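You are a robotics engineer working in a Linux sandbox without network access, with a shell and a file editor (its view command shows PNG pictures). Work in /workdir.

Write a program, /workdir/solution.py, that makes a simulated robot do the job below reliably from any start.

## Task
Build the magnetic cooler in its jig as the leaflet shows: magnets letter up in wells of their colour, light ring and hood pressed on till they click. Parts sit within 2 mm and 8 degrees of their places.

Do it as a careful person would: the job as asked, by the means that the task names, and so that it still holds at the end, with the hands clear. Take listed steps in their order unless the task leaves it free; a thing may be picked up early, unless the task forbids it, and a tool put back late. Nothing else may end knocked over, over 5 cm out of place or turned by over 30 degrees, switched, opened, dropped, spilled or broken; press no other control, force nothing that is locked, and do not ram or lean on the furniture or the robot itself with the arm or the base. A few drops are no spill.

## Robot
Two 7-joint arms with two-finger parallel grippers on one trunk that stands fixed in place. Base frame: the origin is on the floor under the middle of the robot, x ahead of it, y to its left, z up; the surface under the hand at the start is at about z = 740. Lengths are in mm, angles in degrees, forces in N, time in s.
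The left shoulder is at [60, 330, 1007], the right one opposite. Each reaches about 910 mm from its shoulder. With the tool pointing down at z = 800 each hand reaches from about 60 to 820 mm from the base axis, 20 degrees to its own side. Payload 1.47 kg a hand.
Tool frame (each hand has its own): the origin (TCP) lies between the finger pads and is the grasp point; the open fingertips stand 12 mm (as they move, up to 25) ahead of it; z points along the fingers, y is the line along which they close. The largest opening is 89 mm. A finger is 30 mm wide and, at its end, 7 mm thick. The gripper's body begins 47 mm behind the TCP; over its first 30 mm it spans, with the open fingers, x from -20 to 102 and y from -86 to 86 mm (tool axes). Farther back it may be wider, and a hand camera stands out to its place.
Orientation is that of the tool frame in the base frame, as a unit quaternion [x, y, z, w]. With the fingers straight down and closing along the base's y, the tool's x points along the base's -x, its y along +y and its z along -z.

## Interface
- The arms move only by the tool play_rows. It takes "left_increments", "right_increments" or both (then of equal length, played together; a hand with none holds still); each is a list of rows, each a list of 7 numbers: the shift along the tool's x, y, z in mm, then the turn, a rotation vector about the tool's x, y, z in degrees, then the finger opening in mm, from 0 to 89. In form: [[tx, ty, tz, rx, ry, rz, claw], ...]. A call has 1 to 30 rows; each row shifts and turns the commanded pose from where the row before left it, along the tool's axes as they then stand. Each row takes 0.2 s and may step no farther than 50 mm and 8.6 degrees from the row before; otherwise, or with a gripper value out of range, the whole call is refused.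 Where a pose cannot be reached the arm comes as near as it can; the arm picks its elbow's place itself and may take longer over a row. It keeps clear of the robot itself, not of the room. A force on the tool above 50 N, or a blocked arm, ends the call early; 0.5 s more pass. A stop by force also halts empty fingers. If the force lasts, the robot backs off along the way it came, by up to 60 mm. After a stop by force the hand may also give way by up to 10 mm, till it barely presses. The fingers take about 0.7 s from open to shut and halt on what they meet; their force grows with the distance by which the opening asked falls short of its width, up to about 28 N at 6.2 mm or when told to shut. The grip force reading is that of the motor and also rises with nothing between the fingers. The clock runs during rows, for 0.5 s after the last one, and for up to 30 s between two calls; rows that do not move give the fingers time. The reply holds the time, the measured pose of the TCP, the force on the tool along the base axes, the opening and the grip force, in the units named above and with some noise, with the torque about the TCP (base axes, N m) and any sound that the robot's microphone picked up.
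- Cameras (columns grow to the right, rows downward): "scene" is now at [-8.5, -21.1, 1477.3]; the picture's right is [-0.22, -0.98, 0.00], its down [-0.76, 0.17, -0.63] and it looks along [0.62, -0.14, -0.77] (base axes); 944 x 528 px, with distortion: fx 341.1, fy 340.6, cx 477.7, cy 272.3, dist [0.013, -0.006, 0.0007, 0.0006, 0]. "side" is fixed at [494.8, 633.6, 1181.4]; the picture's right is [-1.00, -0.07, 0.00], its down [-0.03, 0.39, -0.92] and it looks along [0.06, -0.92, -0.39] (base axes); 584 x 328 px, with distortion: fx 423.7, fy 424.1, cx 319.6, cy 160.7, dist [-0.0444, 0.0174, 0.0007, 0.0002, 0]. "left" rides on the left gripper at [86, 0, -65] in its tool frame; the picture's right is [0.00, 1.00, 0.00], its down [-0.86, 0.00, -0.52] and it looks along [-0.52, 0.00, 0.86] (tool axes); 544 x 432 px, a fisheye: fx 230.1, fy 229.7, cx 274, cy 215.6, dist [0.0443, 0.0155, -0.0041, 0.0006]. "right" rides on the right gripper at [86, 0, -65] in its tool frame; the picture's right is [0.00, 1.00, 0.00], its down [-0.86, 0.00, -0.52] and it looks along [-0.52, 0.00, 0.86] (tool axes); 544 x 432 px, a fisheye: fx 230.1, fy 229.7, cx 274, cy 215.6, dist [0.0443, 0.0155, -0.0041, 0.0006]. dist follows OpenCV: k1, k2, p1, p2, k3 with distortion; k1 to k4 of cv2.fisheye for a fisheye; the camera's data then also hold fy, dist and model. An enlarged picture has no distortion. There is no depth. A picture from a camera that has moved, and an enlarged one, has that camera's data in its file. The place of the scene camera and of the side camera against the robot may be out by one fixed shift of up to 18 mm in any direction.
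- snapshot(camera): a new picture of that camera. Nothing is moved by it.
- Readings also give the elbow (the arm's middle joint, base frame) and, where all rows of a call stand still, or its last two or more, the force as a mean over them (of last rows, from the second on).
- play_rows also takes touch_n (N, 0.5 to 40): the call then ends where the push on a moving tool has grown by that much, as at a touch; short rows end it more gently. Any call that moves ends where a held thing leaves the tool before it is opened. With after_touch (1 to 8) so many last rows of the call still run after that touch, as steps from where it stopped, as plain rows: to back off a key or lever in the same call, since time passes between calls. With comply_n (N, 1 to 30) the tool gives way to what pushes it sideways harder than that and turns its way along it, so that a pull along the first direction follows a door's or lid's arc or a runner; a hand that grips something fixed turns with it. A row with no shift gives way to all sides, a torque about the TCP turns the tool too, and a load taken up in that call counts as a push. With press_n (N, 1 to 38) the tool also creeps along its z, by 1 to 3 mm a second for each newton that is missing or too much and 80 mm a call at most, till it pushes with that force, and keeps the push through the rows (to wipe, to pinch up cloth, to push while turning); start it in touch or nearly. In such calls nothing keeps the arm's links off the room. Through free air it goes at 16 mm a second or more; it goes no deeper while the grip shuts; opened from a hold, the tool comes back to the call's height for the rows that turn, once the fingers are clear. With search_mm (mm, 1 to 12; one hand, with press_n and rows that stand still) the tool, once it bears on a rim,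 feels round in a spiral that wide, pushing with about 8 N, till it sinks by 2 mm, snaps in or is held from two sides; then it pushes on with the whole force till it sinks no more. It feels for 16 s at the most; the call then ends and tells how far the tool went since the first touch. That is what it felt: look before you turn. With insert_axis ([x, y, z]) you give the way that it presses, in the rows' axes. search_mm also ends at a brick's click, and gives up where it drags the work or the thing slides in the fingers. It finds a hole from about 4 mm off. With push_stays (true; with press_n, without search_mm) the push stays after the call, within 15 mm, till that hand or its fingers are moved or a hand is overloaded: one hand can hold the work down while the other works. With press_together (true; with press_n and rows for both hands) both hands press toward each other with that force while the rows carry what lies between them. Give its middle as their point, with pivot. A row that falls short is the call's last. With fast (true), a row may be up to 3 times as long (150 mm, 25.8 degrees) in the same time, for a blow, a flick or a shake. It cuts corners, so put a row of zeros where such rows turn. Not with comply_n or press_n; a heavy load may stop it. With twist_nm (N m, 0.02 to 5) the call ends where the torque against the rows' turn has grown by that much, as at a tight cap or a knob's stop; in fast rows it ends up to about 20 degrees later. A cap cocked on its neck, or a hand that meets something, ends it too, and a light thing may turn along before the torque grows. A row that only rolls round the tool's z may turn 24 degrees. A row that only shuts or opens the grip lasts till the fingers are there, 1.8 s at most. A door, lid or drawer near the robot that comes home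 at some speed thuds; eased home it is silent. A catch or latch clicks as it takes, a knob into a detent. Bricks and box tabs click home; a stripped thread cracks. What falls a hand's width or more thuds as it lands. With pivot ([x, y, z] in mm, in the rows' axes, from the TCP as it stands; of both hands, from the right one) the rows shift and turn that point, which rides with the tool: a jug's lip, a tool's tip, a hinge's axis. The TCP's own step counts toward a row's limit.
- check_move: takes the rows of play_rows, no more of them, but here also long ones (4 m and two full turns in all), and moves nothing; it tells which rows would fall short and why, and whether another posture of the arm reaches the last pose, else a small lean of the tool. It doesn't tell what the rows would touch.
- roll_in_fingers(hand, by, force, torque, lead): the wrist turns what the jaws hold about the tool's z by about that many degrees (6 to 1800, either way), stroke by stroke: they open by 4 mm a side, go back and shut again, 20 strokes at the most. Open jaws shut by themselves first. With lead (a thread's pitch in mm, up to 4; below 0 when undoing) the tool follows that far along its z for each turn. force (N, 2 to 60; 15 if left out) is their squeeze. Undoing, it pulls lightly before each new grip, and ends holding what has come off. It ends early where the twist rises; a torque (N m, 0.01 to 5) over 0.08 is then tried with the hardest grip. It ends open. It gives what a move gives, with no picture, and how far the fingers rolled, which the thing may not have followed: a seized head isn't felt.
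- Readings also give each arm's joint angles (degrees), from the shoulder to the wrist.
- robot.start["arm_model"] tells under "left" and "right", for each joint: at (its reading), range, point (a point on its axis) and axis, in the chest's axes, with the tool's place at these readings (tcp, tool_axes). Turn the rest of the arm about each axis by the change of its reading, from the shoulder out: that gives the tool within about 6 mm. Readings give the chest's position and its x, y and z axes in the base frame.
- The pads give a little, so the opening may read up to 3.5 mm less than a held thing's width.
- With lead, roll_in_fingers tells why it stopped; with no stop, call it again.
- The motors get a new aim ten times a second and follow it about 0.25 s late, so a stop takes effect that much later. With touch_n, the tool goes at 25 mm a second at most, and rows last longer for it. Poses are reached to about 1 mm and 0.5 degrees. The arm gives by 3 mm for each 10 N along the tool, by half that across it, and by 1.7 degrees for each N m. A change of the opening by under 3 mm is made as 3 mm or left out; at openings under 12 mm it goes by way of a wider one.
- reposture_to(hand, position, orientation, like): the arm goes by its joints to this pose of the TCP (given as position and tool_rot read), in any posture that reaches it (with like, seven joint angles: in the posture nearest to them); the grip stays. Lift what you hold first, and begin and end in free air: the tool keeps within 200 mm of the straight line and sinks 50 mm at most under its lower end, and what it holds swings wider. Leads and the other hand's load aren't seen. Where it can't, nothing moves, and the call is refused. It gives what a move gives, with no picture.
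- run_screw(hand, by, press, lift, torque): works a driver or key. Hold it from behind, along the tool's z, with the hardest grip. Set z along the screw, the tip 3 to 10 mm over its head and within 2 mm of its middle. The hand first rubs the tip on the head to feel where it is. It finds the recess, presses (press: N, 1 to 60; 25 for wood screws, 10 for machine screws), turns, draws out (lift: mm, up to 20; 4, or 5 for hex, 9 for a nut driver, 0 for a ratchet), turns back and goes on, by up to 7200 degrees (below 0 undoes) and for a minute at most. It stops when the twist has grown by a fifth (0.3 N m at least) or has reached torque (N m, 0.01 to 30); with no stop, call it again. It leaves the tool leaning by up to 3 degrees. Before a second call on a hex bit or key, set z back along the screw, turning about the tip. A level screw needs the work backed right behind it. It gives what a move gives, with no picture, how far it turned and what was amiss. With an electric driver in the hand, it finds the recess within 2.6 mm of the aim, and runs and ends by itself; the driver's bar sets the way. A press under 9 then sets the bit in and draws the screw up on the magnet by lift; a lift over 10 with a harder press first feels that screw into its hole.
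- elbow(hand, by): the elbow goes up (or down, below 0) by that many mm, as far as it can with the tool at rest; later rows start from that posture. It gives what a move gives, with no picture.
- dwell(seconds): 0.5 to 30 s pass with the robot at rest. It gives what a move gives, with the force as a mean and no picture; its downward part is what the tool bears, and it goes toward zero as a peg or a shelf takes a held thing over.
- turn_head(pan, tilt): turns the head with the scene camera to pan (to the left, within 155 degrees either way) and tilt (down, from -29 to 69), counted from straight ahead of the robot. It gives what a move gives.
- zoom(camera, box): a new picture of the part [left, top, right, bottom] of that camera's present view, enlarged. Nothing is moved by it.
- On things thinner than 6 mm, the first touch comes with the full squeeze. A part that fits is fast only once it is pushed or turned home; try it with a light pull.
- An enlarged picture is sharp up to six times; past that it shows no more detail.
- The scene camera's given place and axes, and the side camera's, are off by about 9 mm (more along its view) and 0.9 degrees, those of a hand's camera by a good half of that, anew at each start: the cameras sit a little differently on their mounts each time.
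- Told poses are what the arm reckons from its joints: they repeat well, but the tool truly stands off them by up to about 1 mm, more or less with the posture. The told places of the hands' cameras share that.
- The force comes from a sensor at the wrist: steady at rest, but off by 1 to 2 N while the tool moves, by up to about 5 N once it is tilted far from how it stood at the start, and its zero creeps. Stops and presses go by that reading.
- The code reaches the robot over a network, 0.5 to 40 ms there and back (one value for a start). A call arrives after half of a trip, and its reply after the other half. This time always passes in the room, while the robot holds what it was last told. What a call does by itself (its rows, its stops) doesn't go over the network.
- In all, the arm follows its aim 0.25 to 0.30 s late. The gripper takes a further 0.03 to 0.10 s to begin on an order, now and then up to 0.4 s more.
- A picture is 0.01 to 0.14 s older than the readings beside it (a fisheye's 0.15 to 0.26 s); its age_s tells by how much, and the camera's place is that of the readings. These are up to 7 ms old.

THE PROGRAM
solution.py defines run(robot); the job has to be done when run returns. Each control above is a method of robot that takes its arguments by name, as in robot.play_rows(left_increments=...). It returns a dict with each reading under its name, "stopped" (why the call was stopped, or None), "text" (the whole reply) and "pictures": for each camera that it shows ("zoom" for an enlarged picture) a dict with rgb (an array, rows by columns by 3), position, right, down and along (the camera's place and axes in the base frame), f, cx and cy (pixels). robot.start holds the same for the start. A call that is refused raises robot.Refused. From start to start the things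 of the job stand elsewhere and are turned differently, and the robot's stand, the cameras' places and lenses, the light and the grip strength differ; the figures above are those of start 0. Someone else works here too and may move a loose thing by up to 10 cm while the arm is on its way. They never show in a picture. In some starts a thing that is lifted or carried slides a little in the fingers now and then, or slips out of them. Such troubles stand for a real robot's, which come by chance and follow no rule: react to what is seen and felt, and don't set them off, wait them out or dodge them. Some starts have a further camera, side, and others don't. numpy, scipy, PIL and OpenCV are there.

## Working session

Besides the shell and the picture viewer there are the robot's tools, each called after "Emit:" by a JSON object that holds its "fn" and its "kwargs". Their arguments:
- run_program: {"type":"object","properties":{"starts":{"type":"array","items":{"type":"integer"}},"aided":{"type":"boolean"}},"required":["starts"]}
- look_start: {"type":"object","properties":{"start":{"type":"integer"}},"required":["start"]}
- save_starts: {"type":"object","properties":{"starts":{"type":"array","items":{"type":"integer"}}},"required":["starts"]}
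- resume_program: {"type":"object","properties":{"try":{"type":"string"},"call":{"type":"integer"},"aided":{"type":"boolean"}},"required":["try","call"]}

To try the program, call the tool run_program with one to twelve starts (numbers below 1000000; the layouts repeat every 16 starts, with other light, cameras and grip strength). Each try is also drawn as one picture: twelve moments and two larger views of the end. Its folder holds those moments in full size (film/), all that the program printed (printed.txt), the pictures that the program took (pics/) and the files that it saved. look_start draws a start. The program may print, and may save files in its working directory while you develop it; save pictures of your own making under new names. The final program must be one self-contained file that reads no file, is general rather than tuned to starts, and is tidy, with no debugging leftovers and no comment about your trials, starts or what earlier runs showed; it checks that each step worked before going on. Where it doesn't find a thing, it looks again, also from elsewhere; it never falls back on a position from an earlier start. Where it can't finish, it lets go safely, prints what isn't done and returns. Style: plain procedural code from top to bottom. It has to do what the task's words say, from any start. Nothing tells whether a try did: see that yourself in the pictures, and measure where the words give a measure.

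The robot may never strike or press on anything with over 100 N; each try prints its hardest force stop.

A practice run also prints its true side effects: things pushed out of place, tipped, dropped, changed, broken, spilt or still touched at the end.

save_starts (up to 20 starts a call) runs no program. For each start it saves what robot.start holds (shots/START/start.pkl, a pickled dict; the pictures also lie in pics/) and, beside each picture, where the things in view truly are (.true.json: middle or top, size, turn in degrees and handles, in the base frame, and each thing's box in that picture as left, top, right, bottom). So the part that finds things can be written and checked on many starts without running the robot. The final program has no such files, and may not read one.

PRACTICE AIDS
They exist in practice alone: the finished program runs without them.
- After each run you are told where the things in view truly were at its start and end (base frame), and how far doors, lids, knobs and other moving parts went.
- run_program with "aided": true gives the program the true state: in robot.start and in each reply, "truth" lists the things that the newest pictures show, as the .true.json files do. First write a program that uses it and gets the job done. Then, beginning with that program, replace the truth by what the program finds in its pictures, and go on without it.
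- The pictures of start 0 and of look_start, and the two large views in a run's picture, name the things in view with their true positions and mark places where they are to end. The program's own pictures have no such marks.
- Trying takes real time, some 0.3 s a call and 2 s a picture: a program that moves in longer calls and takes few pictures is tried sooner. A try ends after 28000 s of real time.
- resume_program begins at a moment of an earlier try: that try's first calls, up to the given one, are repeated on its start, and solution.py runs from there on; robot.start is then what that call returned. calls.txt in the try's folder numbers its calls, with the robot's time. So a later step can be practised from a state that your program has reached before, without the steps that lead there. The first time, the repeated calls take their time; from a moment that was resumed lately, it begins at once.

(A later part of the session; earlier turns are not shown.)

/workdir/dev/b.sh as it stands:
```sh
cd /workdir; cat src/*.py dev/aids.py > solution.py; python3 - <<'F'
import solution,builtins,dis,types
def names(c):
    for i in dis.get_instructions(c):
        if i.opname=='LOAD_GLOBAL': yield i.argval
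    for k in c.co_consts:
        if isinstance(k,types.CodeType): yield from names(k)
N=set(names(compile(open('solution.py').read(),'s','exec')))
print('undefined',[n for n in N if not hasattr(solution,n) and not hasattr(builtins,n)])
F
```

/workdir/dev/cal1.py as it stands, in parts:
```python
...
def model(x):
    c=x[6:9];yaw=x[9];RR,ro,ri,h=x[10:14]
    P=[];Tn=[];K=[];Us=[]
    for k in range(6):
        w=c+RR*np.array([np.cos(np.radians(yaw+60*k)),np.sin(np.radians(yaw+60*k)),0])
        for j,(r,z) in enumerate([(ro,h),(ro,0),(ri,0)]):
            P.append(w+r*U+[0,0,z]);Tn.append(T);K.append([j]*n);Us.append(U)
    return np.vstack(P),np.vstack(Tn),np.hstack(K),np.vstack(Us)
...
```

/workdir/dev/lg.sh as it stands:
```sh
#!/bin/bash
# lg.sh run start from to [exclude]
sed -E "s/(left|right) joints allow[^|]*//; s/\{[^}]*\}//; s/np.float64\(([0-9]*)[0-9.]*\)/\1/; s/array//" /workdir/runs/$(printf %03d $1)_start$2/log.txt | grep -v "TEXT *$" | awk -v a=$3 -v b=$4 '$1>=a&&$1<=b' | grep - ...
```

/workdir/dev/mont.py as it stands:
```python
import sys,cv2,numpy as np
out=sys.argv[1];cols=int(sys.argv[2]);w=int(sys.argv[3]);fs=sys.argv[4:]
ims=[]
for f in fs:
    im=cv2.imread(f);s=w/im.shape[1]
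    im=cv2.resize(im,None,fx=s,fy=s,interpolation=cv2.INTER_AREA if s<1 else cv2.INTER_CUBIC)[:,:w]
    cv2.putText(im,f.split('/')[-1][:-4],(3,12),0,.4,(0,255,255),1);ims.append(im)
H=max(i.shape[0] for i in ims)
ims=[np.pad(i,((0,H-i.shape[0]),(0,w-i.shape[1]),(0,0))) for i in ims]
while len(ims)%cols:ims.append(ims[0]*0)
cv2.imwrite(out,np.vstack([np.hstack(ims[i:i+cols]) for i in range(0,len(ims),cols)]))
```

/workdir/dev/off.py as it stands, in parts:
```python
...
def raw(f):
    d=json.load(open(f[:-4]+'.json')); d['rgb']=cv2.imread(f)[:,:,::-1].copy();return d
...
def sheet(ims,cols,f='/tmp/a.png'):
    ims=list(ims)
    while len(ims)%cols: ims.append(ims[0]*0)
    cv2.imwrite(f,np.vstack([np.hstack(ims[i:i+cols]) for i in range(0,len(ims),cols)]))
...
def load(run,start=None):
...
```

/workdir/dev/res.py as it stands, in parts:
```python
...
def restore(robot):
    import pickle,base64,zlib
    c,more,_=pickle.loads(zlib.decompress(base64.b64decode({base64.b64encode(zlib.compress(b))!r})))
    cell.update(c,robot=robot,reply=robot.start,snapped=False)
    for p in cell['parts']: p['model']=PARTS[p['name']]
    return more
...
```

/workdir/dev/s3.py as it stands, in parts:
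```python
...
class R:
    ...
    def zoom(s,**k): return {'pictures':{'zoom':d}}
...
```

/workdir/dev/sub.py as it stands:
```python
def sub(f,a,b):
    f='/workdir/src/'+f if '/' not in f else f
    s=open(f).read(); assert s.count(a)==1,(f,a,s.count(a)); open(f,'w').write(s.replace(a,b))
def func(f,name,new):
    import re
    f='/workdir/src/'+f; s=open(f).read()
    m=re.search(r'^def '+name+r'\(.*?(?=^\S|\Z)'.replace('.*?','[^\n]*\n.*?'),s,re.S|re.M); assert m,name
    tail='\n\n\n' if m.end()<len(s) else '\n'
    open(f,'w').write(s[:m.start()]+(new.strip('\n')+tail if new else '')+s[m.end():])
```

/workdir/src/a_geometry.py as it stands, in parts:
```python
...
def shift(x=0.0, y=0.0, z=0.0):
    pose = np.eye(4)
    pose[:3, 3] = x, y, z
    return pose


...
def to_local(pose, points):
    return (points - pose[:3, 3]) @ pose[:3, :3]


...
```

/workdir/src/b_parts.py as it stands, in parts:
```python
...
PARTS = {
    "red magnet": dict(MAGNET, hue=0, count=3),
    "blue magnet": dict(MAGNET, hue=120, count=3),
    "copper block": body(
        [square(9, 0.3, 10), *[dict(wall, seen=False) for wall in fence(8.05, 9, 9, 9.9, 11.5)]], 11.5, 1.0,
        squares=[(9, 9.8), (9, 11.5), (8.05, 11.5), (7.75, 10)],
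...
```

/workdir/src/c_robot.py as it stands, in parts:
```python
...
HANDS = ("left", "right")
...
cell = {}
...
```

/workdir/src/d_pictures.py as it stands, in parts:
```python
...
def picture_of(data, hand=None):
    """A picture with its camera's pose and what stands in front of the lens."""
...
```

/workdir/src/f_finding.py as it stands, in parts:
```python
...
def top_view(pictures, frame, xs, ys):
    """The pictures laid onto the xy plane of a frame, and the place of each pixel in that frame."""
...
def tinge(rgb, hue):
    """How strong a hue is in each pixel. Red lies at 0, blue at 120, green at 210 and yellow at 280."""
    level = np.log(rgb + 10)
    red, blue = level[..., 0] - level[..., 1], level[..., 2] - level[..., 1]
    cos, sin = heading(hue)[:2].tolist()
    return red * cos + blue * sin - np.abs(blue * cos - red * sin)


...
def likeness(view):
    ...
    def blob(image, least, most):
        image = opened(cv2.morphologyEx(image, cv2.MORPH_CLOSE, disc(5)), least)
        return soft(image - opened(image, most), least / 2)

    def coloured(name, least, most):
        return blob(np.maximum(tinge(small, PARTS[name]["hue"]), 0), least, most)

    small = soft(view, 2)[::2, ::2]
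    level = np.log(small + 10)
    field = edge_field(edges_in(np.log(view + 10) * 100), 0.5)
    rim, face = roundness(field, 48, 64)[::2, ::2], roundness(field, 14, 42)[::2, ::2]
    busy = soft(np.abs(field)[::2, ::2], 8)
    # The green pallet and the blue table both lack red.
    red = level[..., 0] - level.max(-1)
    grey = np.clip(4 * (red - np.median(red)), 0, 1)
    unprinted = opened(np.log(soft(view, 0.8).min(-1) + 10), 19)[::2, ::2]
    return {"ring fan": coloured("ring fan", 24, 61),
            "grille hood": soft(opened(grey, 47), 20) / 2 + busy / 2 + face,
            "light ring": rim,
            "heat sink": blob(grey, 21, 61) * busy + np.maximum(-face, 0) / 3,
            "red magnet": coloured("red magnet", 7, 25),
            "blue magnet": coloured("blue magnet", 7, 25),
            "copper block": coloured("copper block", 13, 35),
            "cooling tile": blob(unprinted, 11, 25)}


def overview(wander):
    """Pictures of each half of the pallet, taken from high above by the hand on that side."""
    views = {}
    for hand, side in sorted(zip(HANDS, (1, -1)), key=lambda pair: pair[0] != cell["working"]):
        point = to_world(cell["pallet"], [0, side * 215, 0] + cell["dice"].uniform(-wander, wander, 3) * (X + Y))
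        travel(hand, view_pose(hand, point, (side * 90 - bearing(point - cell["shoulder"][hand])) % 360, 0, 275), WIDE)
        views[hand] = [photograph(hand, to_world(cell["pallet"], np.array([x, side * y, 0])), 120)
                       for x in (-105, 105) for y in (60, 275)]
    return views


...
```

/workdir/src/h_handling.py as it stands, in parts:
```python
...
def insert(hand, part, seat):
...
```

Emit:
{"fn": "run_program", "kwargs": {"starts": [1,2,12], "aided": true}}

```text
start 1: the program crashed; ended at 119 s after 73 calls; force stops 0; side effects: cool magnet is still touched; picture: runs/021_start1/film.png
truly, at the start (base frame, mm): disc magnet middle [522.0, -202.0, 757.0], turned -94.0 degrees; disc magnet middle [547.0, -65.0, 757.0], turned 125.0 degrees; disc magnet middle [636.0, -177.0, 757.0], turned 68.0 degrees; disc magnet middle [470.0, -100.0, 757.0], turned -57.0 degrees; disc magnet middle [426.0, 29.0, 757.0], turned -80.0 degrees; disc magnet middle [616.0, 56.0, 757.0], turned -129.0 degrees; copper block middle [381.0, 121.0, 759.0], turned 132.0 degrees; cooling tile middle [555.0, 0.0, 762.0], turned -90.0 degrees; heat sink middle [448.0, -292.0, 762.0], turned -35.0 degrees; ring fan middle [404.0, -371.0, 756.0], turned -126.0 degrees; light ring middle [365.0, -222.0, 758.0], turned -103.0 degrees; grille hood middle [606.0, -363.0, 766.0], turned -102.0 degrees; cooler shell middle [525.0, -130.0, 764.0], turned -90.0 degrees; cooler pallet middle [485.0, -130.0, 752.0], turned -90.0 degrees; cooler leaflet middle [804.0, -20.0, 873.0], turned -78.0 degrees; green-sealed box middle [598.0, 335.0, 807.0], turned -90.0 degrees
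truly, at the end (base frame, mm): disc magnet middle [508.0, -121.0, 779.0], turned -80.0 degrees; disc magnet middle [547.0, -65.0, 757.0], turned 125.0 degrees; disc magnet middle [636.0, -177.0, 757.0], turned 68.0 degrees; disc magnet middle [470.0, -100.0, 757.0], turned -57.0 degrees; disc magnet middle [426.0, 29.0, 757.0], turned -80.0 degrees; disc magnet middle [616.0, 56.0, 757.0], turned -129.0 degrees; copper block middle [381.0, 121.0, 759.0], turned 132.0 degrees; cooling tile middle [555.0, 0.0, 762.0], turned -90.0 degrees; heat sink middle [448.0, -292.0, 762.0], turned -35.0 degrees; ring fan middle [404.0, -371.0, 756.0], turned -126.0 degrees; light ring middle [365.0, -222.0, 758.0], turned -103.0 degrees; grille hood middle [606.0, -363.0, 766.0], turned -102.0 degrees; cooler shell middle [525.0, -130.0, 764.0], turned -90.0 degrees; cooler pallet middle [485.0, -130.0, 752.0], turned -90.0 degrees; green-sealed box middle [598.0, 335.0, 807.0], turned -90.0 degrees; cooler leaflet middle [804.0, -20.0, 873.0], turned -78.0 degrees
truly, parts that move: export carton right bottom flap turns from 90 (shut) to 0 (open) degrees: -0 at the start, -0 to -0 on the way, -0 at the end; export carton back bottom flap turns from 90 (shut) to 0 (open) degrees: 0 at the start, 0 to 0 on the way, 0 at the end
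Traceback (most recent call last):
  File "solution.py", line 1499, in run
    advance(still_to_do()[0], setbacks + tries // 6)
    ~~~~~~~^^^^^^^^^^^^^^^^^^^^^^^^^^^^^^^^^^^^^^^^^
  File "solution.py", line 1431, in advance
    insert(hand, part, plan["seat"])
    ~~~~~~^^^^^^^^^^^^^^^^^^^^^^^^^^
  File "solution.py", line 1345, in insert
    for height in (hover - 2, model["rim"] + 2.5)[hover < model["rim"] + 7:]:
                  ~~~~~~~~~~~~~~~~~~~~~~~~~~~~~~~^^^^^^^^^^^^^^^^^^^^^^^^^^^
TypeError: slice indices must be integers or None or have an __index__ method

start 2: the program crashed; ended at 108 s after 68 calls; force stops 0; side effects: cool magnet is still touched; picture: runs/021_start2/film.png
truly, at the start (base frame, mm): disc magnet middle [546.0, 44.0, 757.0], turned 60.0 degrees; disc magnet middle [585.0, 215.0, 757.0], turned 63.0 degrees; disc magnet middle [385.0, -103.0, 757.0], turned 51.0 degrees; disc magnet middle [470.0, 169.0, 758.0], turned 92.0 degrees; disc magnet middle [367.0, -51.0, 757.0], turned -178.0 degrees; disc magnet middle [475.0, 267.0, 757.0], turned -163.0 degrees; copper block middle [551.0, 137.0, 758.0], turned -106.0 degrees; cooling tile middle [555.0, 100.0, 762.0], turned -90.0 degrees; heat sink middle [447.0, -300.0, 762.0], turned 178.0 degrees; ring fan middle [486.0, -169.0, 756.0], turned 48.0 degrees; light ring middle [357.0, -199.0, 758.0], turned -127.0 degrees; grille hood middle [548.0, -316.0, 766.0], turned 70.0 degrees; cooler shell middle [525.0, -30.0, 764.0], turned -90.0 degrees; cooler pallet middle [485.0, -30.0, 752.0], turned -90.0 degrees; green-sealed box middle [598.0, 435.0, 807.0], turned -90.0 degrees; red-sealed box middle [656.0, 433.0, 807.0], turned -90.0 degrees
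truly, at the end (base frame, mm): disc magnet middle [541.0, -20.0, 778.0], turned 60.0 degrees; disc magnet middle [585.0, 215.0, 757.0], turned 63.0 degrees; disc magnet middle [385.0, -103.0, 757.0], turned 51.0 degrees; disc magnet middle [470.0, 169.0, 758.0], turned 92.0 degrees; disc magnet middle [367.0, -51.0, 757.0], turned -178.0 degrees; disc magnet middle [475.0, 267.0, 757.0], turned -163.0 degrees; copper block middle [551.0, 137.0, 758.0], turned -106.0 degrees; cooling tile middle [555.0, 100.0, 762.0], turned -90.0 degrees; heat sink middle [447.0, -300.0, 762.0], turned 178.0 degrees; ring fan middle [486.0, -169.0, 756.0], turned 48.0 degrees; light ring middle [357.0, -199.0, 758.0], turned -127.0 degrees; grille hood middle [548.0, -316.0, 766.0], turned 70.0 degrees; cooler shell middle [525.0, -30.0, 764.0], turned -90.0 degrees; cooler pallet middle [485.0, -30.0, 752.0], turned -90.0 degrees; cooler leaflet middle [788.0, 9.0, 873.0], turned -95.0 degrees
Traceback (most recent call last):
  File "solution.py", line 1499, in run
    advance(still_to_do()[0], setbacks + tries // 6)
    ~~~~~~~^^^^^^^^^^^^^^^^^^^^^^^^^^^^^^^^^^^^^^^^^
  File "solution.py", line 1431, in advance
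    insert(hand, part, plan["seat"])
    ~~~~~~^^^^^^^^^^^^^^^^^^^^^^^^^^
  File "solution.py", line 1345, in insert
    for height in (hover - 2, model["rim"] + 2.5)[hover < model["rim"] + 7:]:
                  ~~~~~~~~~~~~~~~~~~~~~~~~~~~~~~~^^^^^^^^^^^^^^^^^^^^^^^^^^^
TypeError: slice indices must be integers or None or have an __index__ method

start 12: the program crashed; ended at 120 s after 71 calls; force stops 0; side effects: cool magnet is still touched; picture: runs/021_start12/film.png
truly, at the start (base frame, mm): disc magnet middle [736.0, 68.0, 757.0], turned -32.0 degrees; disc magnet middle [430.0, 64.0, 757.0], turned 120.0 degrees; disc magnet middle [598.0, 10.0, 757.0], turned -94.0 degrees; disc magnet middle [574.0, -163.0, 757.0], turned -149.0 degrees; disc magnet middle [676.0, 149.0, 757.0], turned -45.0 degrees; disc magnet middle [466.0, 41.0, 757.0], turned 71.0 degrees; copper block middle [605.0, 77.0, 758.0], turned -174.0 degrees; cooling tile middle [655.0, 0.0, 762.0], turned -90.0 degrees; heat sink middle [505.0, -186.0, 762.0], turned 154.0 degrees; ring fan middle [728.0, -146.0, 756.0], turned 9.0 degrees; light ring middle [663.0, -324.0, 758.0], turned 94.0 degrees; grille hood middle [724.0, -53.0, 766.0], turned -179.0 degrees; cooler pallet middle [585.0, -130.0, 752.0], turned -90.0 degrees; cooler shell middle [625.0, -130.0, 764.0], turned -90.0 degrees; green-sealed box middle [698.0, 335.0, 807.0], turned -90.0 degrees; red-sealed box middle [756.0, 333.0, 807.0], turned -90.0 degrees
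truly, at the end (base frame, mm): disc magnet middle [736.0, 68.0, 757.0], turned -32.0 degrees; disc magnet middle [430.0, 64.0, 757.0], turned 120.0 degrees; disc magnet middle [642.0, -121.0, 779.0], turned -109.0 degrees; disc magnet middle [574.0, -163.0, 757.0], turned -149.0 degrees; disc magnet middle [676.0, 149.0, 757.0], turned -45.0 degrees; disc magnet middle [466.0, 41.0, 757.0], turned 71.0 degrees; copper block middle [605.0, 77.0, 758.0], turned -174.0 degrees; cooling tile middle [655.0, 0.0, 762.0], turned -90.0 degrees; heat sink middle [505.0, -186.0, 762.0], turned 154.0 degrees; ring fan middle [728.0, -146.0, 756.0], turned 9.0 degrees; light ring middle [663.0, -324.0, 758.0], turned 94.0 degrees; grille hood middle [724.0, -53.0, 766.0], turned -179.0 degrees; cooler shell middle [625.0, -130.0, 764.0], turned -90.0 degrees; cooler pallet middle [585.0, -130.0, 752.0], turned -90.0 degrees; cooler leaflet middle [912.0, -94.0, 873.0], turned -92.0 degrees; green-sealed box middle [698.0, 335.0, 807.0], turned -90.0 degrees
truly, parts that move: export carton right bottom flap turns from 90 (shut) to 0 (open) degrees: -0 at the start, -0 to -0 on the way, -0 at the end; export carton back bottom flap turns from 90 (shut) to 0 (open) degrees: 0 at the start, 0 to 0 on the way, 0 at the end
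Traceback (most recent call last):
  File "solution.py", line 1499, in run
    advance(still_to_do()[0], setbacks + tries // 6)
    ~~~~~~~^^^^^^^^^^^^^^^^^^^^^^^^^^^^^^^^^^^^^^^^^
  File "solution.py", line 1431, in advance
    insert(hand, part, plan["seat"])
    ~~~~~~^^^^^^^^^^^^^^^^^^^^^^^^^^
  File "solution.py", line 1345, in insert
    for height in (hover - 2, model["rim"] + 2.5)[hover < model["rim"] + 7:]:
                  ~~~~~~~~~~~~~~~~~~~~~~~~~~~~~~~^^^^^^^^^^^^^^^^^^^^^^^^^^^
TypeError: slice indices must be integers or None or have an __index__ method
```

```bash
cd /workdir && python3 - <<'E'
import sys; sys.path.insert(0,'dev')
from sub import *
sub('h_handling.py','''        for height in (hover - 2, model["rim"] + 2.5)[hover < model["rim"] + 7:]:''','''        low = model["rim"] + 2.5
        for height in (hover - 2, low) if hover > low + 4.5 else (low,):''')
E
cat > dev/go.py <<'E'
def wake_up(robot):
    restore(robot)
E
for s in 1 2 12; do echo == $s; bash dev/lg.sh 21 $s 0 200; done; bash dev/b.sh
```

```text
== 1
 7.6 pallet 0.07 0.66 [477.9 -142.47 752. ] -0.14
 17.8 pallet 0.34 [481.41 -135.09 752. ] 0.29
 46.3 touch right 764.09
 49.5 touch right 763.89
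 82.3 touch left 764.06
 85.8 touch left 763.96
 86.7 found ring fan 0.65/0.02 [404. -370. 760.]
 86.7 found grille hood 0.44/0.37 [605. -365. 780.]
 86.7 found light ring 0.39/0.12 [365. -222. 764.]
 86.7 found heat sink 0.20/0.08 [450. -296. 773.]
 86.7 found red magnet 0.32 [634. -178. 762.]
 86.7 found red magnet 0.21 [426. 29. 762.]
 86.7 found red magnet 0.19/0.05 [521. -202. 762.]
 86.7 found blue magnet 0.27 [468. -100. 762.]
 86.7 found blue magnet 0.26 [614. 53. 762.]
 86.7 found blue magnet 0.22/0.08 [546. -65. 762.]
 86.7 found copper block 0.31/0.04 [380. 120. 763.]
 86.7 found cooling tile 0.65/0.39 [556. -0. 756.]
 102.8 inspect right red magnet [0.81] [522.28 -202.05 756.96] 0.07 T[522.0, -202.0, 757.0] T0 Y-94.0 [752.0, 762.0]
 102.8 colour 0.89
 102.8 marked 34.98 59.05
 105.2 pick right red magnet 0.73 [-0.14 -0.36 0.02 -0.01 -0.01 0. ] [0. 0. 24.92] (254, ([-0.06, -0.03, 0. ]))
 112.4 closed 12.0 19.3 [-0.2 0.1 0.4]
 118.7 held 0.51 [0.32 -0.61 0.01 -0.04 -0.13 -0. ] 12.0
 118.7 assembly 0.67 [0.83 0.55 0.21 -0.01]
== 2
 4.8 pallet 0.06 0.41 [481.74 -33.57 752. ] 0.2
 14.5 pallet 0.39 [488.56 -33.79 752. ] -0.15
 43.7 touch right 763.58
 46.9 touch right 763.7
 79.8 touch left 763.6
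 83.0 touch left 763.7
 84.0 found ring fan 0.34/0.01 [484. -169. 760.]
 84.0 found grille hood 0.38/0.31 [548. -318. 780.]
 84.0 found light ring 0.35/0.11 [357. -197. 764.]
 84.0 found heat sink 0.33/0.10 [446. -295. 773.]
 84.0 found red magnet 0.29 [366. -50. 762.]
 84.0 found red magnet 0.23 [384. -102. 762.]
 84.0 found red magnet 0.17/0.03 [546. 43. 762.]
 84.0 found blue magnet 0.32 [584. 214. 762.]
 84.0 found blue magnet 0.25 [475. 264. 762.]
 84.0 found blue magnet 0.20/0.06 [469. 168. 762.]
 84.0 found copper block 0.17/0.02 [550. 137. 763.]
 84.0 found cooling tile 0.65/0.33 [556. 99. 756.]
 96.3 inspect left red magnet [0.84] [545.46 43.92 757.08] 0.35 T[546.0, 44.0, 757.0] T0 Y60.0 [752.0, 762.0]
 96.3 colour 0.73
 96.3 marked 35.29 60.1
 98.1 pick left red magnet 0.76 [-0.06 0.16 -0.02 -0.02 -0.01 0. ] [-0. -0. 24.92] (75, ([-0.05, 0.37, 0. ]))
 101.6 closed 12.2 24.3 [0. 0.1 0.1]
 108.1 held 0.59 [-1.23 -0.18 -0.01 0.16 -0.03 0. ] 12.2
 108.1 assembly 0.77 [0.21 -0.29 0.09 -0.05]
== 12
 4.7 pallet 0.07 0.44 [582.7 -141.61 752. ] 0.86
 15.8 pallet 0.33 [588.49 -138.66 752. ] -0.35
 45.1 touch right 763.89
 48.5 touch right 763.89
 82.9 touch left 763.66
 86.5 touch left 763.7
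 87.5 found ring fan 0.57/0.04 [725. -141. 760.]
 87.5 found grille hood 0.66/0.37 [724. -53. 780.]
 87.5 found light ring 0.37/0.12 [662. -323. 764.]
 87.5 found heat sink 0.35/0.26 [509. -189. 773.]
 87.5 found red magnet 0.32 [735. 66. 762.]
 87.5 found red magnet 0.29 [675. 147. 762.]
 87.5 found red magnet 0.21/0.03 [599. 9. 762.]
 87.5 found blue magnet 0.26 [468. 40. 762.]
 87.5 found blue magnet 0.20 [434. 63. 762.]
 87.5 found blue magnet 0.15/0.07 [575. -163. 762.]
 87.5 found copper block 0.02/0.01 [740. -169. 763.]
 87.5 found cooling tile 0.68/0.59 [658. 0. 756.]
 104.1 inspect right red magnet [0.86] [597.98 10.54 756.91] 0.14 T[598.0, 10.0, 757.0] T0 Y-94.0 [752.0, 762.0]
 104.1 colour 0.62
 104.1 marked 34.44 60.73
 106.5 pick right red magnet 0.82 [0.06 -0.32 0.01 -0. -0.02 0. ] [-0. 0. 24.92] (282, ([-0.06, 0.09, 0. ]))
 112.6 closed 12.1 16.5 [0. 0. 0.1]
 119.2 held 0.61 [-0.97 -0.82 -0.02 0.14 -0.14 -0. ] 12.1
 119.2 assembly 0.78 [0.17 0.23 0.24 0.26]
undefined []
```

```bash
cd /workdir && cat dev/s2.py; ls runs/021_start12/pics | head -30; ls runs/021_start12; head -30 runs/021_start12/calls.txt; rm -f /tmp/a.png; python3 dev/mont.py /tmp/a.png 3 400 runs/021_start*/k*held.jpg
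```

```text
exec(open('off.py').read())
def dataset(d):
    log,tr=pickle.load(open(d+'/log.pkl','rb'));fs=iter(sorted(glob.glob(d+'/pics/*zoom.png')))
    return [(t,h,P,None if t=='touch' else next(fs)) for t,h,P in log],tr
def found(n,s,p,halves,taken):
    e=min([length((t['centre']-p)[:2]) for t in tr if t['name'].split()[-1]==n.split()[-1]]+[99]);print(f"{n.split()[-1][:3]} {s:.2f}[{e:.0f}]",end='')
    if len(parts_named(n))==PARTS[n].get('count',1):
        print('/%.2f'%max((sc[n]*w*np.all([length((pl-q)[...,:2])>(wd+PARTS[n]['width'])/2 for q,wd in taken],0)).max() for sc,w,pl,_ in halves),end='')
    print(end=' ')
for d in sorted(glob.glob('../runs/009_*')):
    log,tr=dataset(d);cell['mount']=pickle.load(open(d+'/mount.pkl','rb'))
    L=[l for l in log if l[0]=='survey'];C=np.mean([l[2] for l in L],0);C[2]=752
    cell.update(pallet=shift(*C),parts=[],misses={n:[] for n in PARTS});cell['shell']=cell['pallet']@SHELL_PLACE
    cell['leaflet']=find_leaflet(picture_of(raw(f'/workdir/shots/{d.split("start")[1]}/pics/000_scene.png')))
    t0=time.time();survey({h:[picture_of(raw(l[3]),h) for l in L if l[1]==h] for h in HANDS});print('\n  ',d[-3:],difference(cell['pallet'],shift(*C)),time.time()-t0)
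000_left.json
000_left.png
000_right.json
000_right.png
000_scene.json
000_scene.png
000_side.json
000_side.png
005_zoom.json
005_zoom.png
007_zoom.json
007_zoom.png
008_zoom.json
008_zoom.png
009_zoom.json
009_zoom.png
010_zoom.json
010_zoom.png
014_zoom.json
014_zoom.png
016_zoom.json
016_zoom.png
017_zoom.json
017_zoom.png
018_zoom.json
018_zoom.png
021_zoom.json
021_zoom.png
023_zoom.json
023_zoom.png
c0094_red_magnet.pkl
c0118_insert_red_magnet.pkl
calls.txt
film
film.png
k0104_001_magnet.jpg
k0104_002_magnet.jpg
k0106_003_pick.jpg
k0119_004_held.jpg
k0119_005_assembly.jpg
log.txt
pics
printed.txt
solution.py
1 2.0 s reposture_to
2 4.7 s reposture_to
3 5.8 s turn_head
4 6.1 s zoom
5 9.6 s play_rows
6 9.9 s zoom
7 10.3 s zoom
8 10.6 s zoom
9 11.0 s zoom
10 14.0 s play_rows
11 15.8 s play_rows
12 16.1 s zoom
13 16.4 s zoom
14 16.8 s zoom
15 17.1 s zoom
16 21.2 s play_rows
17 21.5 s zoom
18 23.6 s play_rows
19 23.9 s zoom
20 28.2 s play_rows
21 28.5 s zoom
22 32.7 s play_rows
23 33.0 s zoom
24 34.5 s play_rows
25 34.8 s zoom
26 38.9 s play_rows
27 39.1 s zoom
28 41.6 s play_rows
29 45.1 s play_rows
30 46.0 s play_rows
```

View /tmp/a.png

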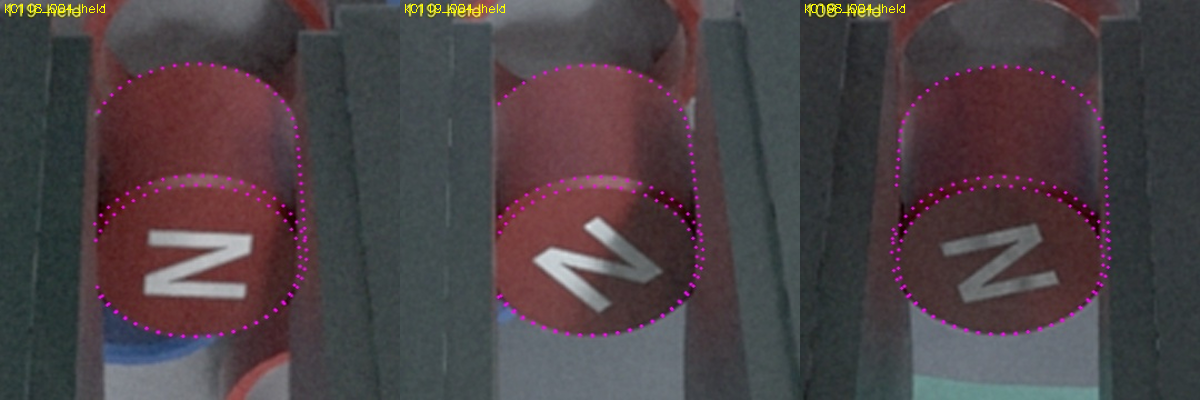

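```bash
cd /workdir/dev && ls ../shots ../shots/12/pics; python3 -c "
import json;d=json.load(open('../shots/12/pics/000_scene.true.json'));print(str(d)[:700])"
cat > s5.py <<'E'
exec(open('off.py').read())
def views_of(run,start):
    d=f'/workdir/runs/{run:03d}_start{start}'
    c,more,_=pickle.load(open(sorted(glob.glob(d+'/c*.pkl'))[0],'rb'));cell.update(c)
    F=sorted(glob.glob(d+'/pics/*zoom.png'),key=lambda f:int(f.split('/')[-1].split('_')[0]))
    R=[raw(f) for f in F[:14]];R=[r for r in R if r['position'][2]<1300][:8]
    V={'left':[picture_of(r,'left') for r in R[:4]],'right':[picture_of(r,'right') for r in R[4:]]}
    cell.update(parts=[],misses={n:[] for n in PARTS})
    return V
if __name__=='__main__':
    V=views_of(int(sys.argv[1]),int(sys.argv[2]));ims=[]
    for h,side in zip(HANDS,(1,-1)):
        view,places=top_view(V[h],cell['pallet']@shift(z=8),np.arange(-230,230,.5),side*170+np.arange(-230,230,.5))
        ims.append(cv2.resize((255*(view/255)**.7).astype(np.uint8)[::-1,::-1,::-1],(700,700),interpolation=cv2.INTER_AREA))
    sheet(ims,2)
E
rm -f /tmp/a.png; python3 s5.py 21 12
```

```text
../shots:
0
1
10
11
12
13
14
15
2
3
4
5
6
7
8
9

../shots/12/pics:
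000_left.json
000_left.png
000_left.true.json
000_right.json
000_right.png
000_right.true.json
000_scene.json
000_scene.png
000_scene.true.json
000_side.json
000_side.png
000_side.true.json
{'time_s': 0.0, 'things': [{'name': 'disc magnet', 'centre': [736.0, 68.0, 757.0], 'size': [12.0, 12.0, 10.0], 'yaw': -32.0, 'tilt': 0, 'foot_top_z': [752.0, 762.0], 'box': [505, 289, 510, 294]}, {'name': 'disc magnet', 'centre': [430.0, 64.0, 757.0], 'size': [12.0, 12.0, 10.0], 'yaw': 120.0, 'tilt': 0, 'foot_top_z': [752.0, 762.0], 'box': [489, 392, 495, 400]}, {'name': 'disc magnet', 'centre': [598.0, 10.0, 757.0], 'size': [12.0, 12.0, 10.0], 'yaw': -94.0, 'tilt': 0, 'foot_top_z': [752.0, 762.0], 'box': [523, 332, 528, 339]}, {'name': 'disc magnet', 'centre': [574.0, -163.0, 757.0], 'size': [12.0, 12.0, 10.0], 'yaw': -149.0, 'tilt': 0, 'foot_top_z': [752.0, 762.0], 'box': [598, 350, 605, 3
```

View /tmp/a.png

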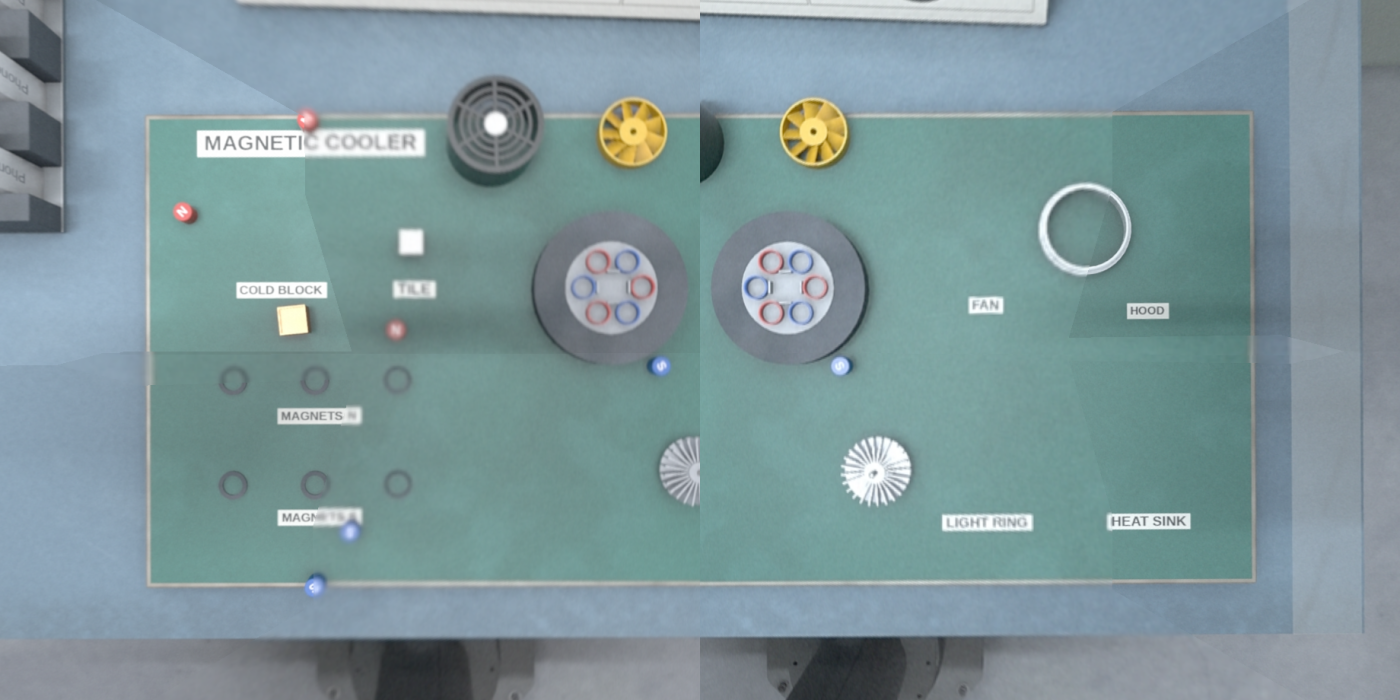

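```bash
cd /workdir/dev && cat > /tmp/t.py <<'E'
import sys;sys.argv=['x']
exec(open('s5.py').read().replace("__name__=='__main__'","0"))
for s in (1,2,12):
    V=views_of(21,s)
    for h in HANDS: print(s,h,[(round(p['f']),p['rgb'].shape[:2]) for p in V[h]],to_local(cell['pallet'],V[h][0]['pose'][:3,3]),V[h][0]['pose'][:3,2])
E
python3 /tmp/t.py
```

```text
1 left [(223, (544, 544)), (723, (544, 544)), (223, (544, 544)), (717, (544, 544))] [ -5.44 114.83 343.63] [-0.    0.53 -0.85]
1 right [(223, (544, 544)), (723, (544, 544)), (224, (544, 544)), (724, (544, 544))] [  -8.95 -138.44  340.95] [ 0.   -0.51 -0.86]
2 left [(223, (544, 544)), (723, (544, 544)), (224, (544, 544)), (723, (544, 544))] [ -6.48 120.81 344.41] [-0.    0.52 -0.85]
2 right [(224, (544, 544)), (730, (544, 544)), (224, (544, 544)), (729, (544, 544))] [  -5.05 -129.22  342.47] [-0.   -0.51 -0.86]
12 left [(222, (544, 544)), (715, (544, 544)), (224, (544, 544)), (724, (544, 544))] [ -7.54 117.53 344.83] [ 0.    0.53 -0.85]
12 right [(224, (544, 544)), (725, (544, 544)), (223, (544, 544)), (721, (544, 544))] [  -3.35 -139.32  339.75] [-0.   -0.51 -0.86]
```

```bash
cd /workdir && python3 - <<'E'
import sys; sys.path.insert(0,'dev')
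from sub import *
sub('f_finding.py','''np.array([x, side * y, 0])), 120)
                       for x in (-105, 105) for y in (60, 275)]''','''np.array([x, side * y, 0])), 76)
                       for x in (-140, 0, 140) for y in (45, 175, 320)]''')
sub('f_finding.py','''    def coloured(name, least, most):
        return blob(np.maximum(tinge(small, PARTS[name]["hue"]), 0), least, most)
''','''    def coloured(least, most, *names):
        return blob(np.max([tinge(small, PARTS[name]["hue"]) for name in names], 0).clip(0), least, most)
''')
sub('f_finding.py','coloured("ring fan", 24, 61)','coloured(24, 61, "ring fan")')
sub('f_finding.py','coloured("red magnet", 7, 25)','coloured(7, 25, "red magnet")')
sub('f_finding.py','coloured("blue magnet", 7, 25)','coloured(7, 25, "blue magnet")')
sub('f_finding.py','coloured("copper block", 13, 35),','coloured(13, 35, "copper block", "ring fan"),  # copper looks yellow where it glares')
sub('/workdir/dev/s5.py','''R=[raw(f) for f in F[:14]];R=[r for r in R if r['position'][2]<1300][:8]
    V={'left':[picture_of(r,'left') for r in R[:4]],'right':[picture_of(r,'right') for r in R[4:]]}''','''n=4 if run<22 else 9
    R=[raw(f) for f in F[:24]];R=[r for r in R if r['position'][2]<1300][:2*n]
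    V={'left':[picture_of(r,'left') for r in R[:n]],'right':[picture_of(r,'right') for r in R[n:]]}''')
E
bash dev/b.sh
```

```text
undefined []
```

Emit:
{"fn": "run_program", "kwargs": {"starts": [1,2,12], "aided": true}}

```text
start 1: the program ran to its end; ended at 1013 s after 737 calls; force stops 0; side effects: none; picture: runs/022_start1/film.png
truly, at the start (base frame, mm): disc magnet middle [522.0, -202.0, 757.0], turned -94.0 degrees; disc magnet middle [547.0, -65.0, 757.0], turned 125.0 degrees; disc magnet middle [636.0, -177.0, 757.0], turned 68.0 degrees; disc magnet middle [470.0, -100.0, 757.0], turned -57.0 degrees; disc magnet middle [426.0, 29.0, 757.0], turned -80.0 degrees; disc magnet middle [616.0, 56.0, 757.0], turned -129.0 degrees; copper block middle [381.0, 121.0, 759.0], turned 132.0 degrees; cooling tile middle [555.0, 0.0, 762.0], turned -90.0 degrees; heat sink middle [448.0, -292.0, 762.0], turned -35.0 degrees; ring fan middle [404.0, -371.0, 756.0], turned -126.0 degrees; light ring middle [365.0, -222.0, 758.0], turned -103.0 degrees; grille hood middle [606.0, -363.0, 766.0], turned -102.0 degrees; cooler shell middle [525.0, -130.0, 764.0], turned -90.0 degrees; cooler pallet middle [485.0, -130.0, 752.0], turned -90.0 degrees; cooler leaflet middle [804.0, -20.0, 873.0], turned -78.0 degrees; green-sealed box middle [598.0, 335.0, 807.0], turned -90.0 degrees
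truly, at the end (base frame, mm): disc magnet middle [508.0, -121.0, 769.0], turned -79.0 degrees; disc magnet middle [541.0, -139.0, 769.0], turned 103.0 degrees; disc magnet middle [541.0, -120.0, 769.0], turned 82.0 degrees; disc magnet middle [508.0, -139.0, 769.0], turned -1.0 degrees; disc magnet middle [525.0, -149.0, 769.0], turned -96.0 degrees; disc magnet middle [524.0, -111.0, 769.0], turned -144.0 degrees; copper block middle [524.0, -130.0, 770.0], turned 91.0 degrees; cooling tile middle [523.0, 5.0, 754.0], turned -159.0 degrees; heat sink middle [448.0, -292.0, 762.0], turned -35.0 degrees; ring fan middle [404.0, -371.0, 756.0], turned -126.0 degrees; light ring middle [365.0, -222.0, 758.0], turned -103.0 degrees; grille hood middle [606.0, -363.0, 766.0], turned -102.0 degrees; green-sealed box middle [598.0, 335.0, 807.0], turned -90.0 degrees; red-sealed box middle [656.0, 333.0, 807.0], turned -90.0 degrees; export carton right bottom flap middle [600.0, 555.0, 744.0], turned to -0.0 degrees (shut 90.0, open 0.0); export carton back bottom flap middle [596.0, 585.0, 751.0], turned to 0.0 degrees (shut 90.0, open 0.0)
truly, parts that move: export carton right bottom flap turns from 90 (shut) to 0 (open) degrees: -0 at the start, -0 to -0 on the way, -0 at the end; export carton back bottom flap turns from 90 (shut) to 0 (open) degrees: 0 at the start, 0 to 0 on the way, 0 at the end
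Setback: the right arm was stopped (stopped in row 9 (right hand): the held thing left the tool; the commanded pose is now the measured one).
Setback: the right arm was stopped (stopped in row 10 (right hand): the held thing left the tool; the commanded pose is now the measured one).
Setback: the right arm was stopped (stopped in row 9 (right hand): the held thing left the tool; the commanded pose is now the measured one).
Setback: the blue magnet wasn't where it was last seen.
Setback: the right arm was stopped (stopped in row 8 (right hand): the held thing left the tool; the commanded pose is now the measured one).
Setback: the right arm didn't get to its goal (stopped in row 4 (right hand): the held thing left the tool; the commanded pose is now the measured one).
Setback: the right hand can't get at the cooling tile.
Setback: the left hand can't get at the cooling tile.
Setback: the right hand can't get at the cooling tile.
Setback: the right hand can't get at the cooling tile.
Setback: the left hand can't get at the cooling tile.
Setback: the right hand can't get at the cooling tile.
Setback: the left hand can't get at the cooling tile.
Setback: the right hand can't get at the cooling tile.
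Setback: the right hand can't get at the cooling tile.
Setback: the left hand can't get at the cooling tile.
Setback: the right hand can't get at the cooling tile.
Setback: the left hand can't get at the cooling tile.
Setback: the right hand can't get at the cooling tile.
Setback: the right hand can't get at the cooling tile.
Setback: the left hand can't get at the cooling tile.
Setback: the right hand can't get at the cooling tile.
Setback: the right hand can't get at the cooling tile.
Setback: the right hand can't get at the cooling tile.
Setback: the right hand can't get at the cooling tile.
Setback: the left hand can't get at the cooling tile.
Setback: the right hand can't get at the cooling tile.
Setback: the right hand can't get at the cooling tile.
Setback: the left hand can't get at the cooling tile.
Not done: cooling tile, light ring, heat sink, ring fan, grille hood.

start 2: the program ran to its end; ended at 848 s after 642 calls; force stops 0; side effects: none; picture: runs/022_start2/film.png
truly, at the start (base frame, mm): disc magnet middle [546.0, 44.0, 757.0], turned 60.0 degrees; disc magnet middle [585.0, 215.0, 757.0], turned 63.0 degrees; disc magnet middle [385.0, -103.0, 757.0], turned 51.0 degrees; disc magnet middle [470.0, 169.0, 758.0], turned 92.0 degrees; disc magnet middle [367.0, -51.0, 757.0], turned -178.0 degrees; disc magnet middle [475.0, 267.0, 757.0], turned -163.0 degrees; copper block middle [551.0, 137.0, 758.0], turned -106.0 degrees; cooling tile middle [555.0, 100.0, 762.0], turned -90.0 degrees; heat sink middle [447.0, -300.0, 762.0], turned 178.0 degrees; ring fan middle [486.0, -169.0, 756.0], turned 48.0 degrees; light ring middle [357.0, -199.0, 758.0], turned -127.0 degrees; grille hood middle [548.0, -316.0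, 766.0], turned 70.0 degrees; cooler shell middle [525.0, -30.0, 764.0], turned -90.0 degrees; cooler pallet middle [485.0, -30.0, 752.0], turned -90.0 degrees; green-sealed box middle [598.0, 435.0, 807.0], turned -90.0 degrees; red-sealed box middle [656.0, 433.0, 807.0], turned -90.0 degrees
truly, at the end (base frame, mm): disc magnet middle [541.0, -21.0, 769.0], turned 59.0 degrees; disc magnet middle [542.0, -40.0, 769.0], turned -167.0 degrees; disc magnet middle [509.0, -22.0, 769.0], turned 75.0 degrees; disc magnet middle [525.0, -12.0, 769.0], turned 135.0 degrees; disc magnet middle [525.0, -49.0, 769.0], turned -102.0 degrees; disc magnet middle [508.0, -40.0, 769.0], turned -164.0 degrees; copper block middle [525.0, -31.0, 770.0], turned 180.0 degrees; cooling tile middle [425.0, 14.0, 754.0], turned -86.0 degrees; heat sink middle [447.0, -300.0, 762.0], turned 178.0 degrees; ring fan middle [486.0, -169.0, 756.0], turned 48.0 degrees; light ring middle [357.0, -199.0, 758.0], turned -127.0 degrees; grille hood middle [548.0, -316.0, 766.0], turned 70.0 degrees; green-sealed box middle [598.0, 435.0, 807.0], turned -90.0 degrees; red-sealed box middle [656.0, 433.0, 807.0], turned -90.0 degrees; blue-sealed box middle [714.0, 435.0, 807.0], turned -90.0 degrees; ribbed foam stand middle [685.0, 435.0, 757.0], turned -90.0 degrees
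Setback: the left arm was stopped (stopped in row 9 (left hand): the held thing left the tool; the commanded pose is now the measured one).
Setback: the left arm was stopped (stopped in row 9 (left hand): the held thing left the tool; the commanded pose is now the measured one).
Setback: the left arm was stopped (stopped in row 6 (left hand): the held thing left the tool; the commanded pose is now the measured one).
Setback: the left hand can't get at the cooling tile.
Setback: the left hand can't get at the cooling tile.
Setback: the right hand can't get at the cooling tile.
Setback: the right hand can't get at the cooling tile.
Setback: the right hand can't get at the cooling tile.
Setback: the right hand can't get at the cooling tile.
Setback: the right hand can't get at the cooling tile.
Setback: the left hand can't get at the cooling tile.
Setback: the left hand can't get at the cooling tile.
Setback: the left hand can't get at the cooling tile.
Setback: the right hand can't get at the cooling tile.
Setback: the right hand can't get at the cooling tile.
Setback: the left hand can't get at the cooling tile.
Setback: the left hand can't get at the cooling tile.
Setback: the left hand can't get at the cooling tile.
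Setback: the right hand can't get at the cooling tile.
Setback: the right hand can't get at the cooling tile.
Setback: the left hand can't get at the cooling tile.
Setback: the left hand can't get at the cooling tile.
Setback: the left hand can't get at the cooling tile.
Setback: the right hand can't get at the cooling tile.
Setback: the right hand can't get at the cooling tile.
Setback: the right hand can't get at the cooling tile.
Not done: cooling tile, light ring, heat sink, ring fan, grille hood.

start 12: the program ran to its end; ended at 880 s after 622 calls; force stops 0; side effects: none; picture: runs/022_start12/film.png
truly, at the start (base frame, mm): disc magnet middle [736.0, 68.0, 757.0], turned -32.0 degrees; disc magnet middle [430.0, 64.0, 757.0], turned 120.0 degrees; disc magnet middle [598.0, 10.0, 757.0], turned -94.0 degrees; disc magnet middle [574.0, -163.0, 757.0], turned -149.0 degrees; disc magnet middle [676.0, 149.0, 757.0], turned -45.0 degrees; disc magnet middle [466.0, 41.0, 757.0], turned 71.0 degrees; copper block middle [605.0, 77.0, 758.0], turned -174.0 degrees; cooling tile middle [655.0, 0.0, 762.0], turned -90.0 degrees; heat sink middle [505.0, -186.0, 762.0], turned 154.0 degrees; ring fan middle [728.0, -146.0, 756.0], turned 9.0 degrees; light ring middle [663.0, -324.0, 758.0], turned 94.0 degrees; grille hood middle [724.0, -53.0, 766.0], turned -179.0 degrees; cooler pallet middle [585.0, -130.0, 752.0], turned -90.0 degrees; cooler shell middle [625.0, -130.0, 764.0], turned -90.0 degrees; green-sealed box middle [698.0, 335.0, 807.0], turned -90.0 degrees; red-sealed box middle [756.0, 333.0, 807.0], turned -90.0 degrees
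truly, at the end (base frame, mm): disc magnet middle [609.0, -121.0, 769.0], turned 21.0 degrees; disc magnet middle [625.0, -112.0, 769.0], turned -29.0 degrees; disc magnet middle [642.0, -121.0, 769.0], turned -106.0 degrees; disc magnet middle [642.0, -139.0, 769.0], turned -163.0 degrees; disc magnet middle [626.0, -150.0, 769.0], turned -114.0 degrees; disc magnet middle [609.0, -140.0, 769.0], turned 42.0 degrees; copper block middle [625.0, -131.0, 770.0], turned -179.0 degrees; cooling tile middle [525.0, -84.0, 754.0], turned -17.0 degrees; heat sink middle [505.0, -186.0, 762.0], turned 154.0 degrees; ring fan middle [728.0, -146.0, 756.0], turned 9.0 degrees; light ring middle [663.0, -324.0, 758.0], turned 94.0 degrees; grille hood middle [724.0, -53.0, 766.0], turned -179.0 degrees; green-sealed box middle [698.0, 335.0, 807.0], turned -90.0 degrees; export carton right bottom flap middle [700.0, 555.0, 744.0], turned to -0.0 degrees (shut 90.0, open 0.0); export carton back bottom flap middle [696.0, 585.0, 751.0], turned to 0.0 degrees (shut 90.0, open 0.0); red-sealed box middle [756.0, 333.0, 807.0], turned -90.0 degrees
truly, parts that move: export carton right bottom flap turns from 90 (shut) to 0 (open) degrees: -0 at the start, -0 to -0 on the way, -0 at the end; export carton back bottom flap turns from 90 (shut) to 0 (open) degrees: 0 at the start, 0 to 0 on the way, 0 at the end
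Setback: the right hand can't get at the cooling tile.
Setback: the right hand can't get at the cooling tile.
Setback: the left hand can't get at the cooling tile.
Setback: the right hand can't get at the cooling tile.
Setback: the right hand can't get at the cooling tile.
Setback: the right hand can't get at the cooling tile.
Setback: the right hand can't get at the cooling tile.
Setback: the left hand can't get at the cooling tile.
Setback: the right hand can't get at the cooling tile.
Setback: the right hand can't get at the cooling tile.
Setback: the left hand can't get at the cooling tile.
Setback: the right hand can't get at the cooling tile.
Setback: the left hand can't get at the cooling tile.
Setback: the right hand can't get at the cooling tile.
Setback: the right hand can't get at the cooling tile.
Setback: the left hand can't get at the cooling tile.
Setback: the right hand can't get at the cooling tile.
Setback: the left hand can't get at the cooling tile.
Setback: the right hand can't get at the cooling tile.
Setback: the right hand can't get at the cooling tile.
Setback: the left hand can't get at the cooling tile.
Setback: the right hand can't get at the cooling tile.
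Setback: the right hand can't get at the cooling tile.
Not done: cooling tile, light ring, heat sink, ring fan, grille hood.
```

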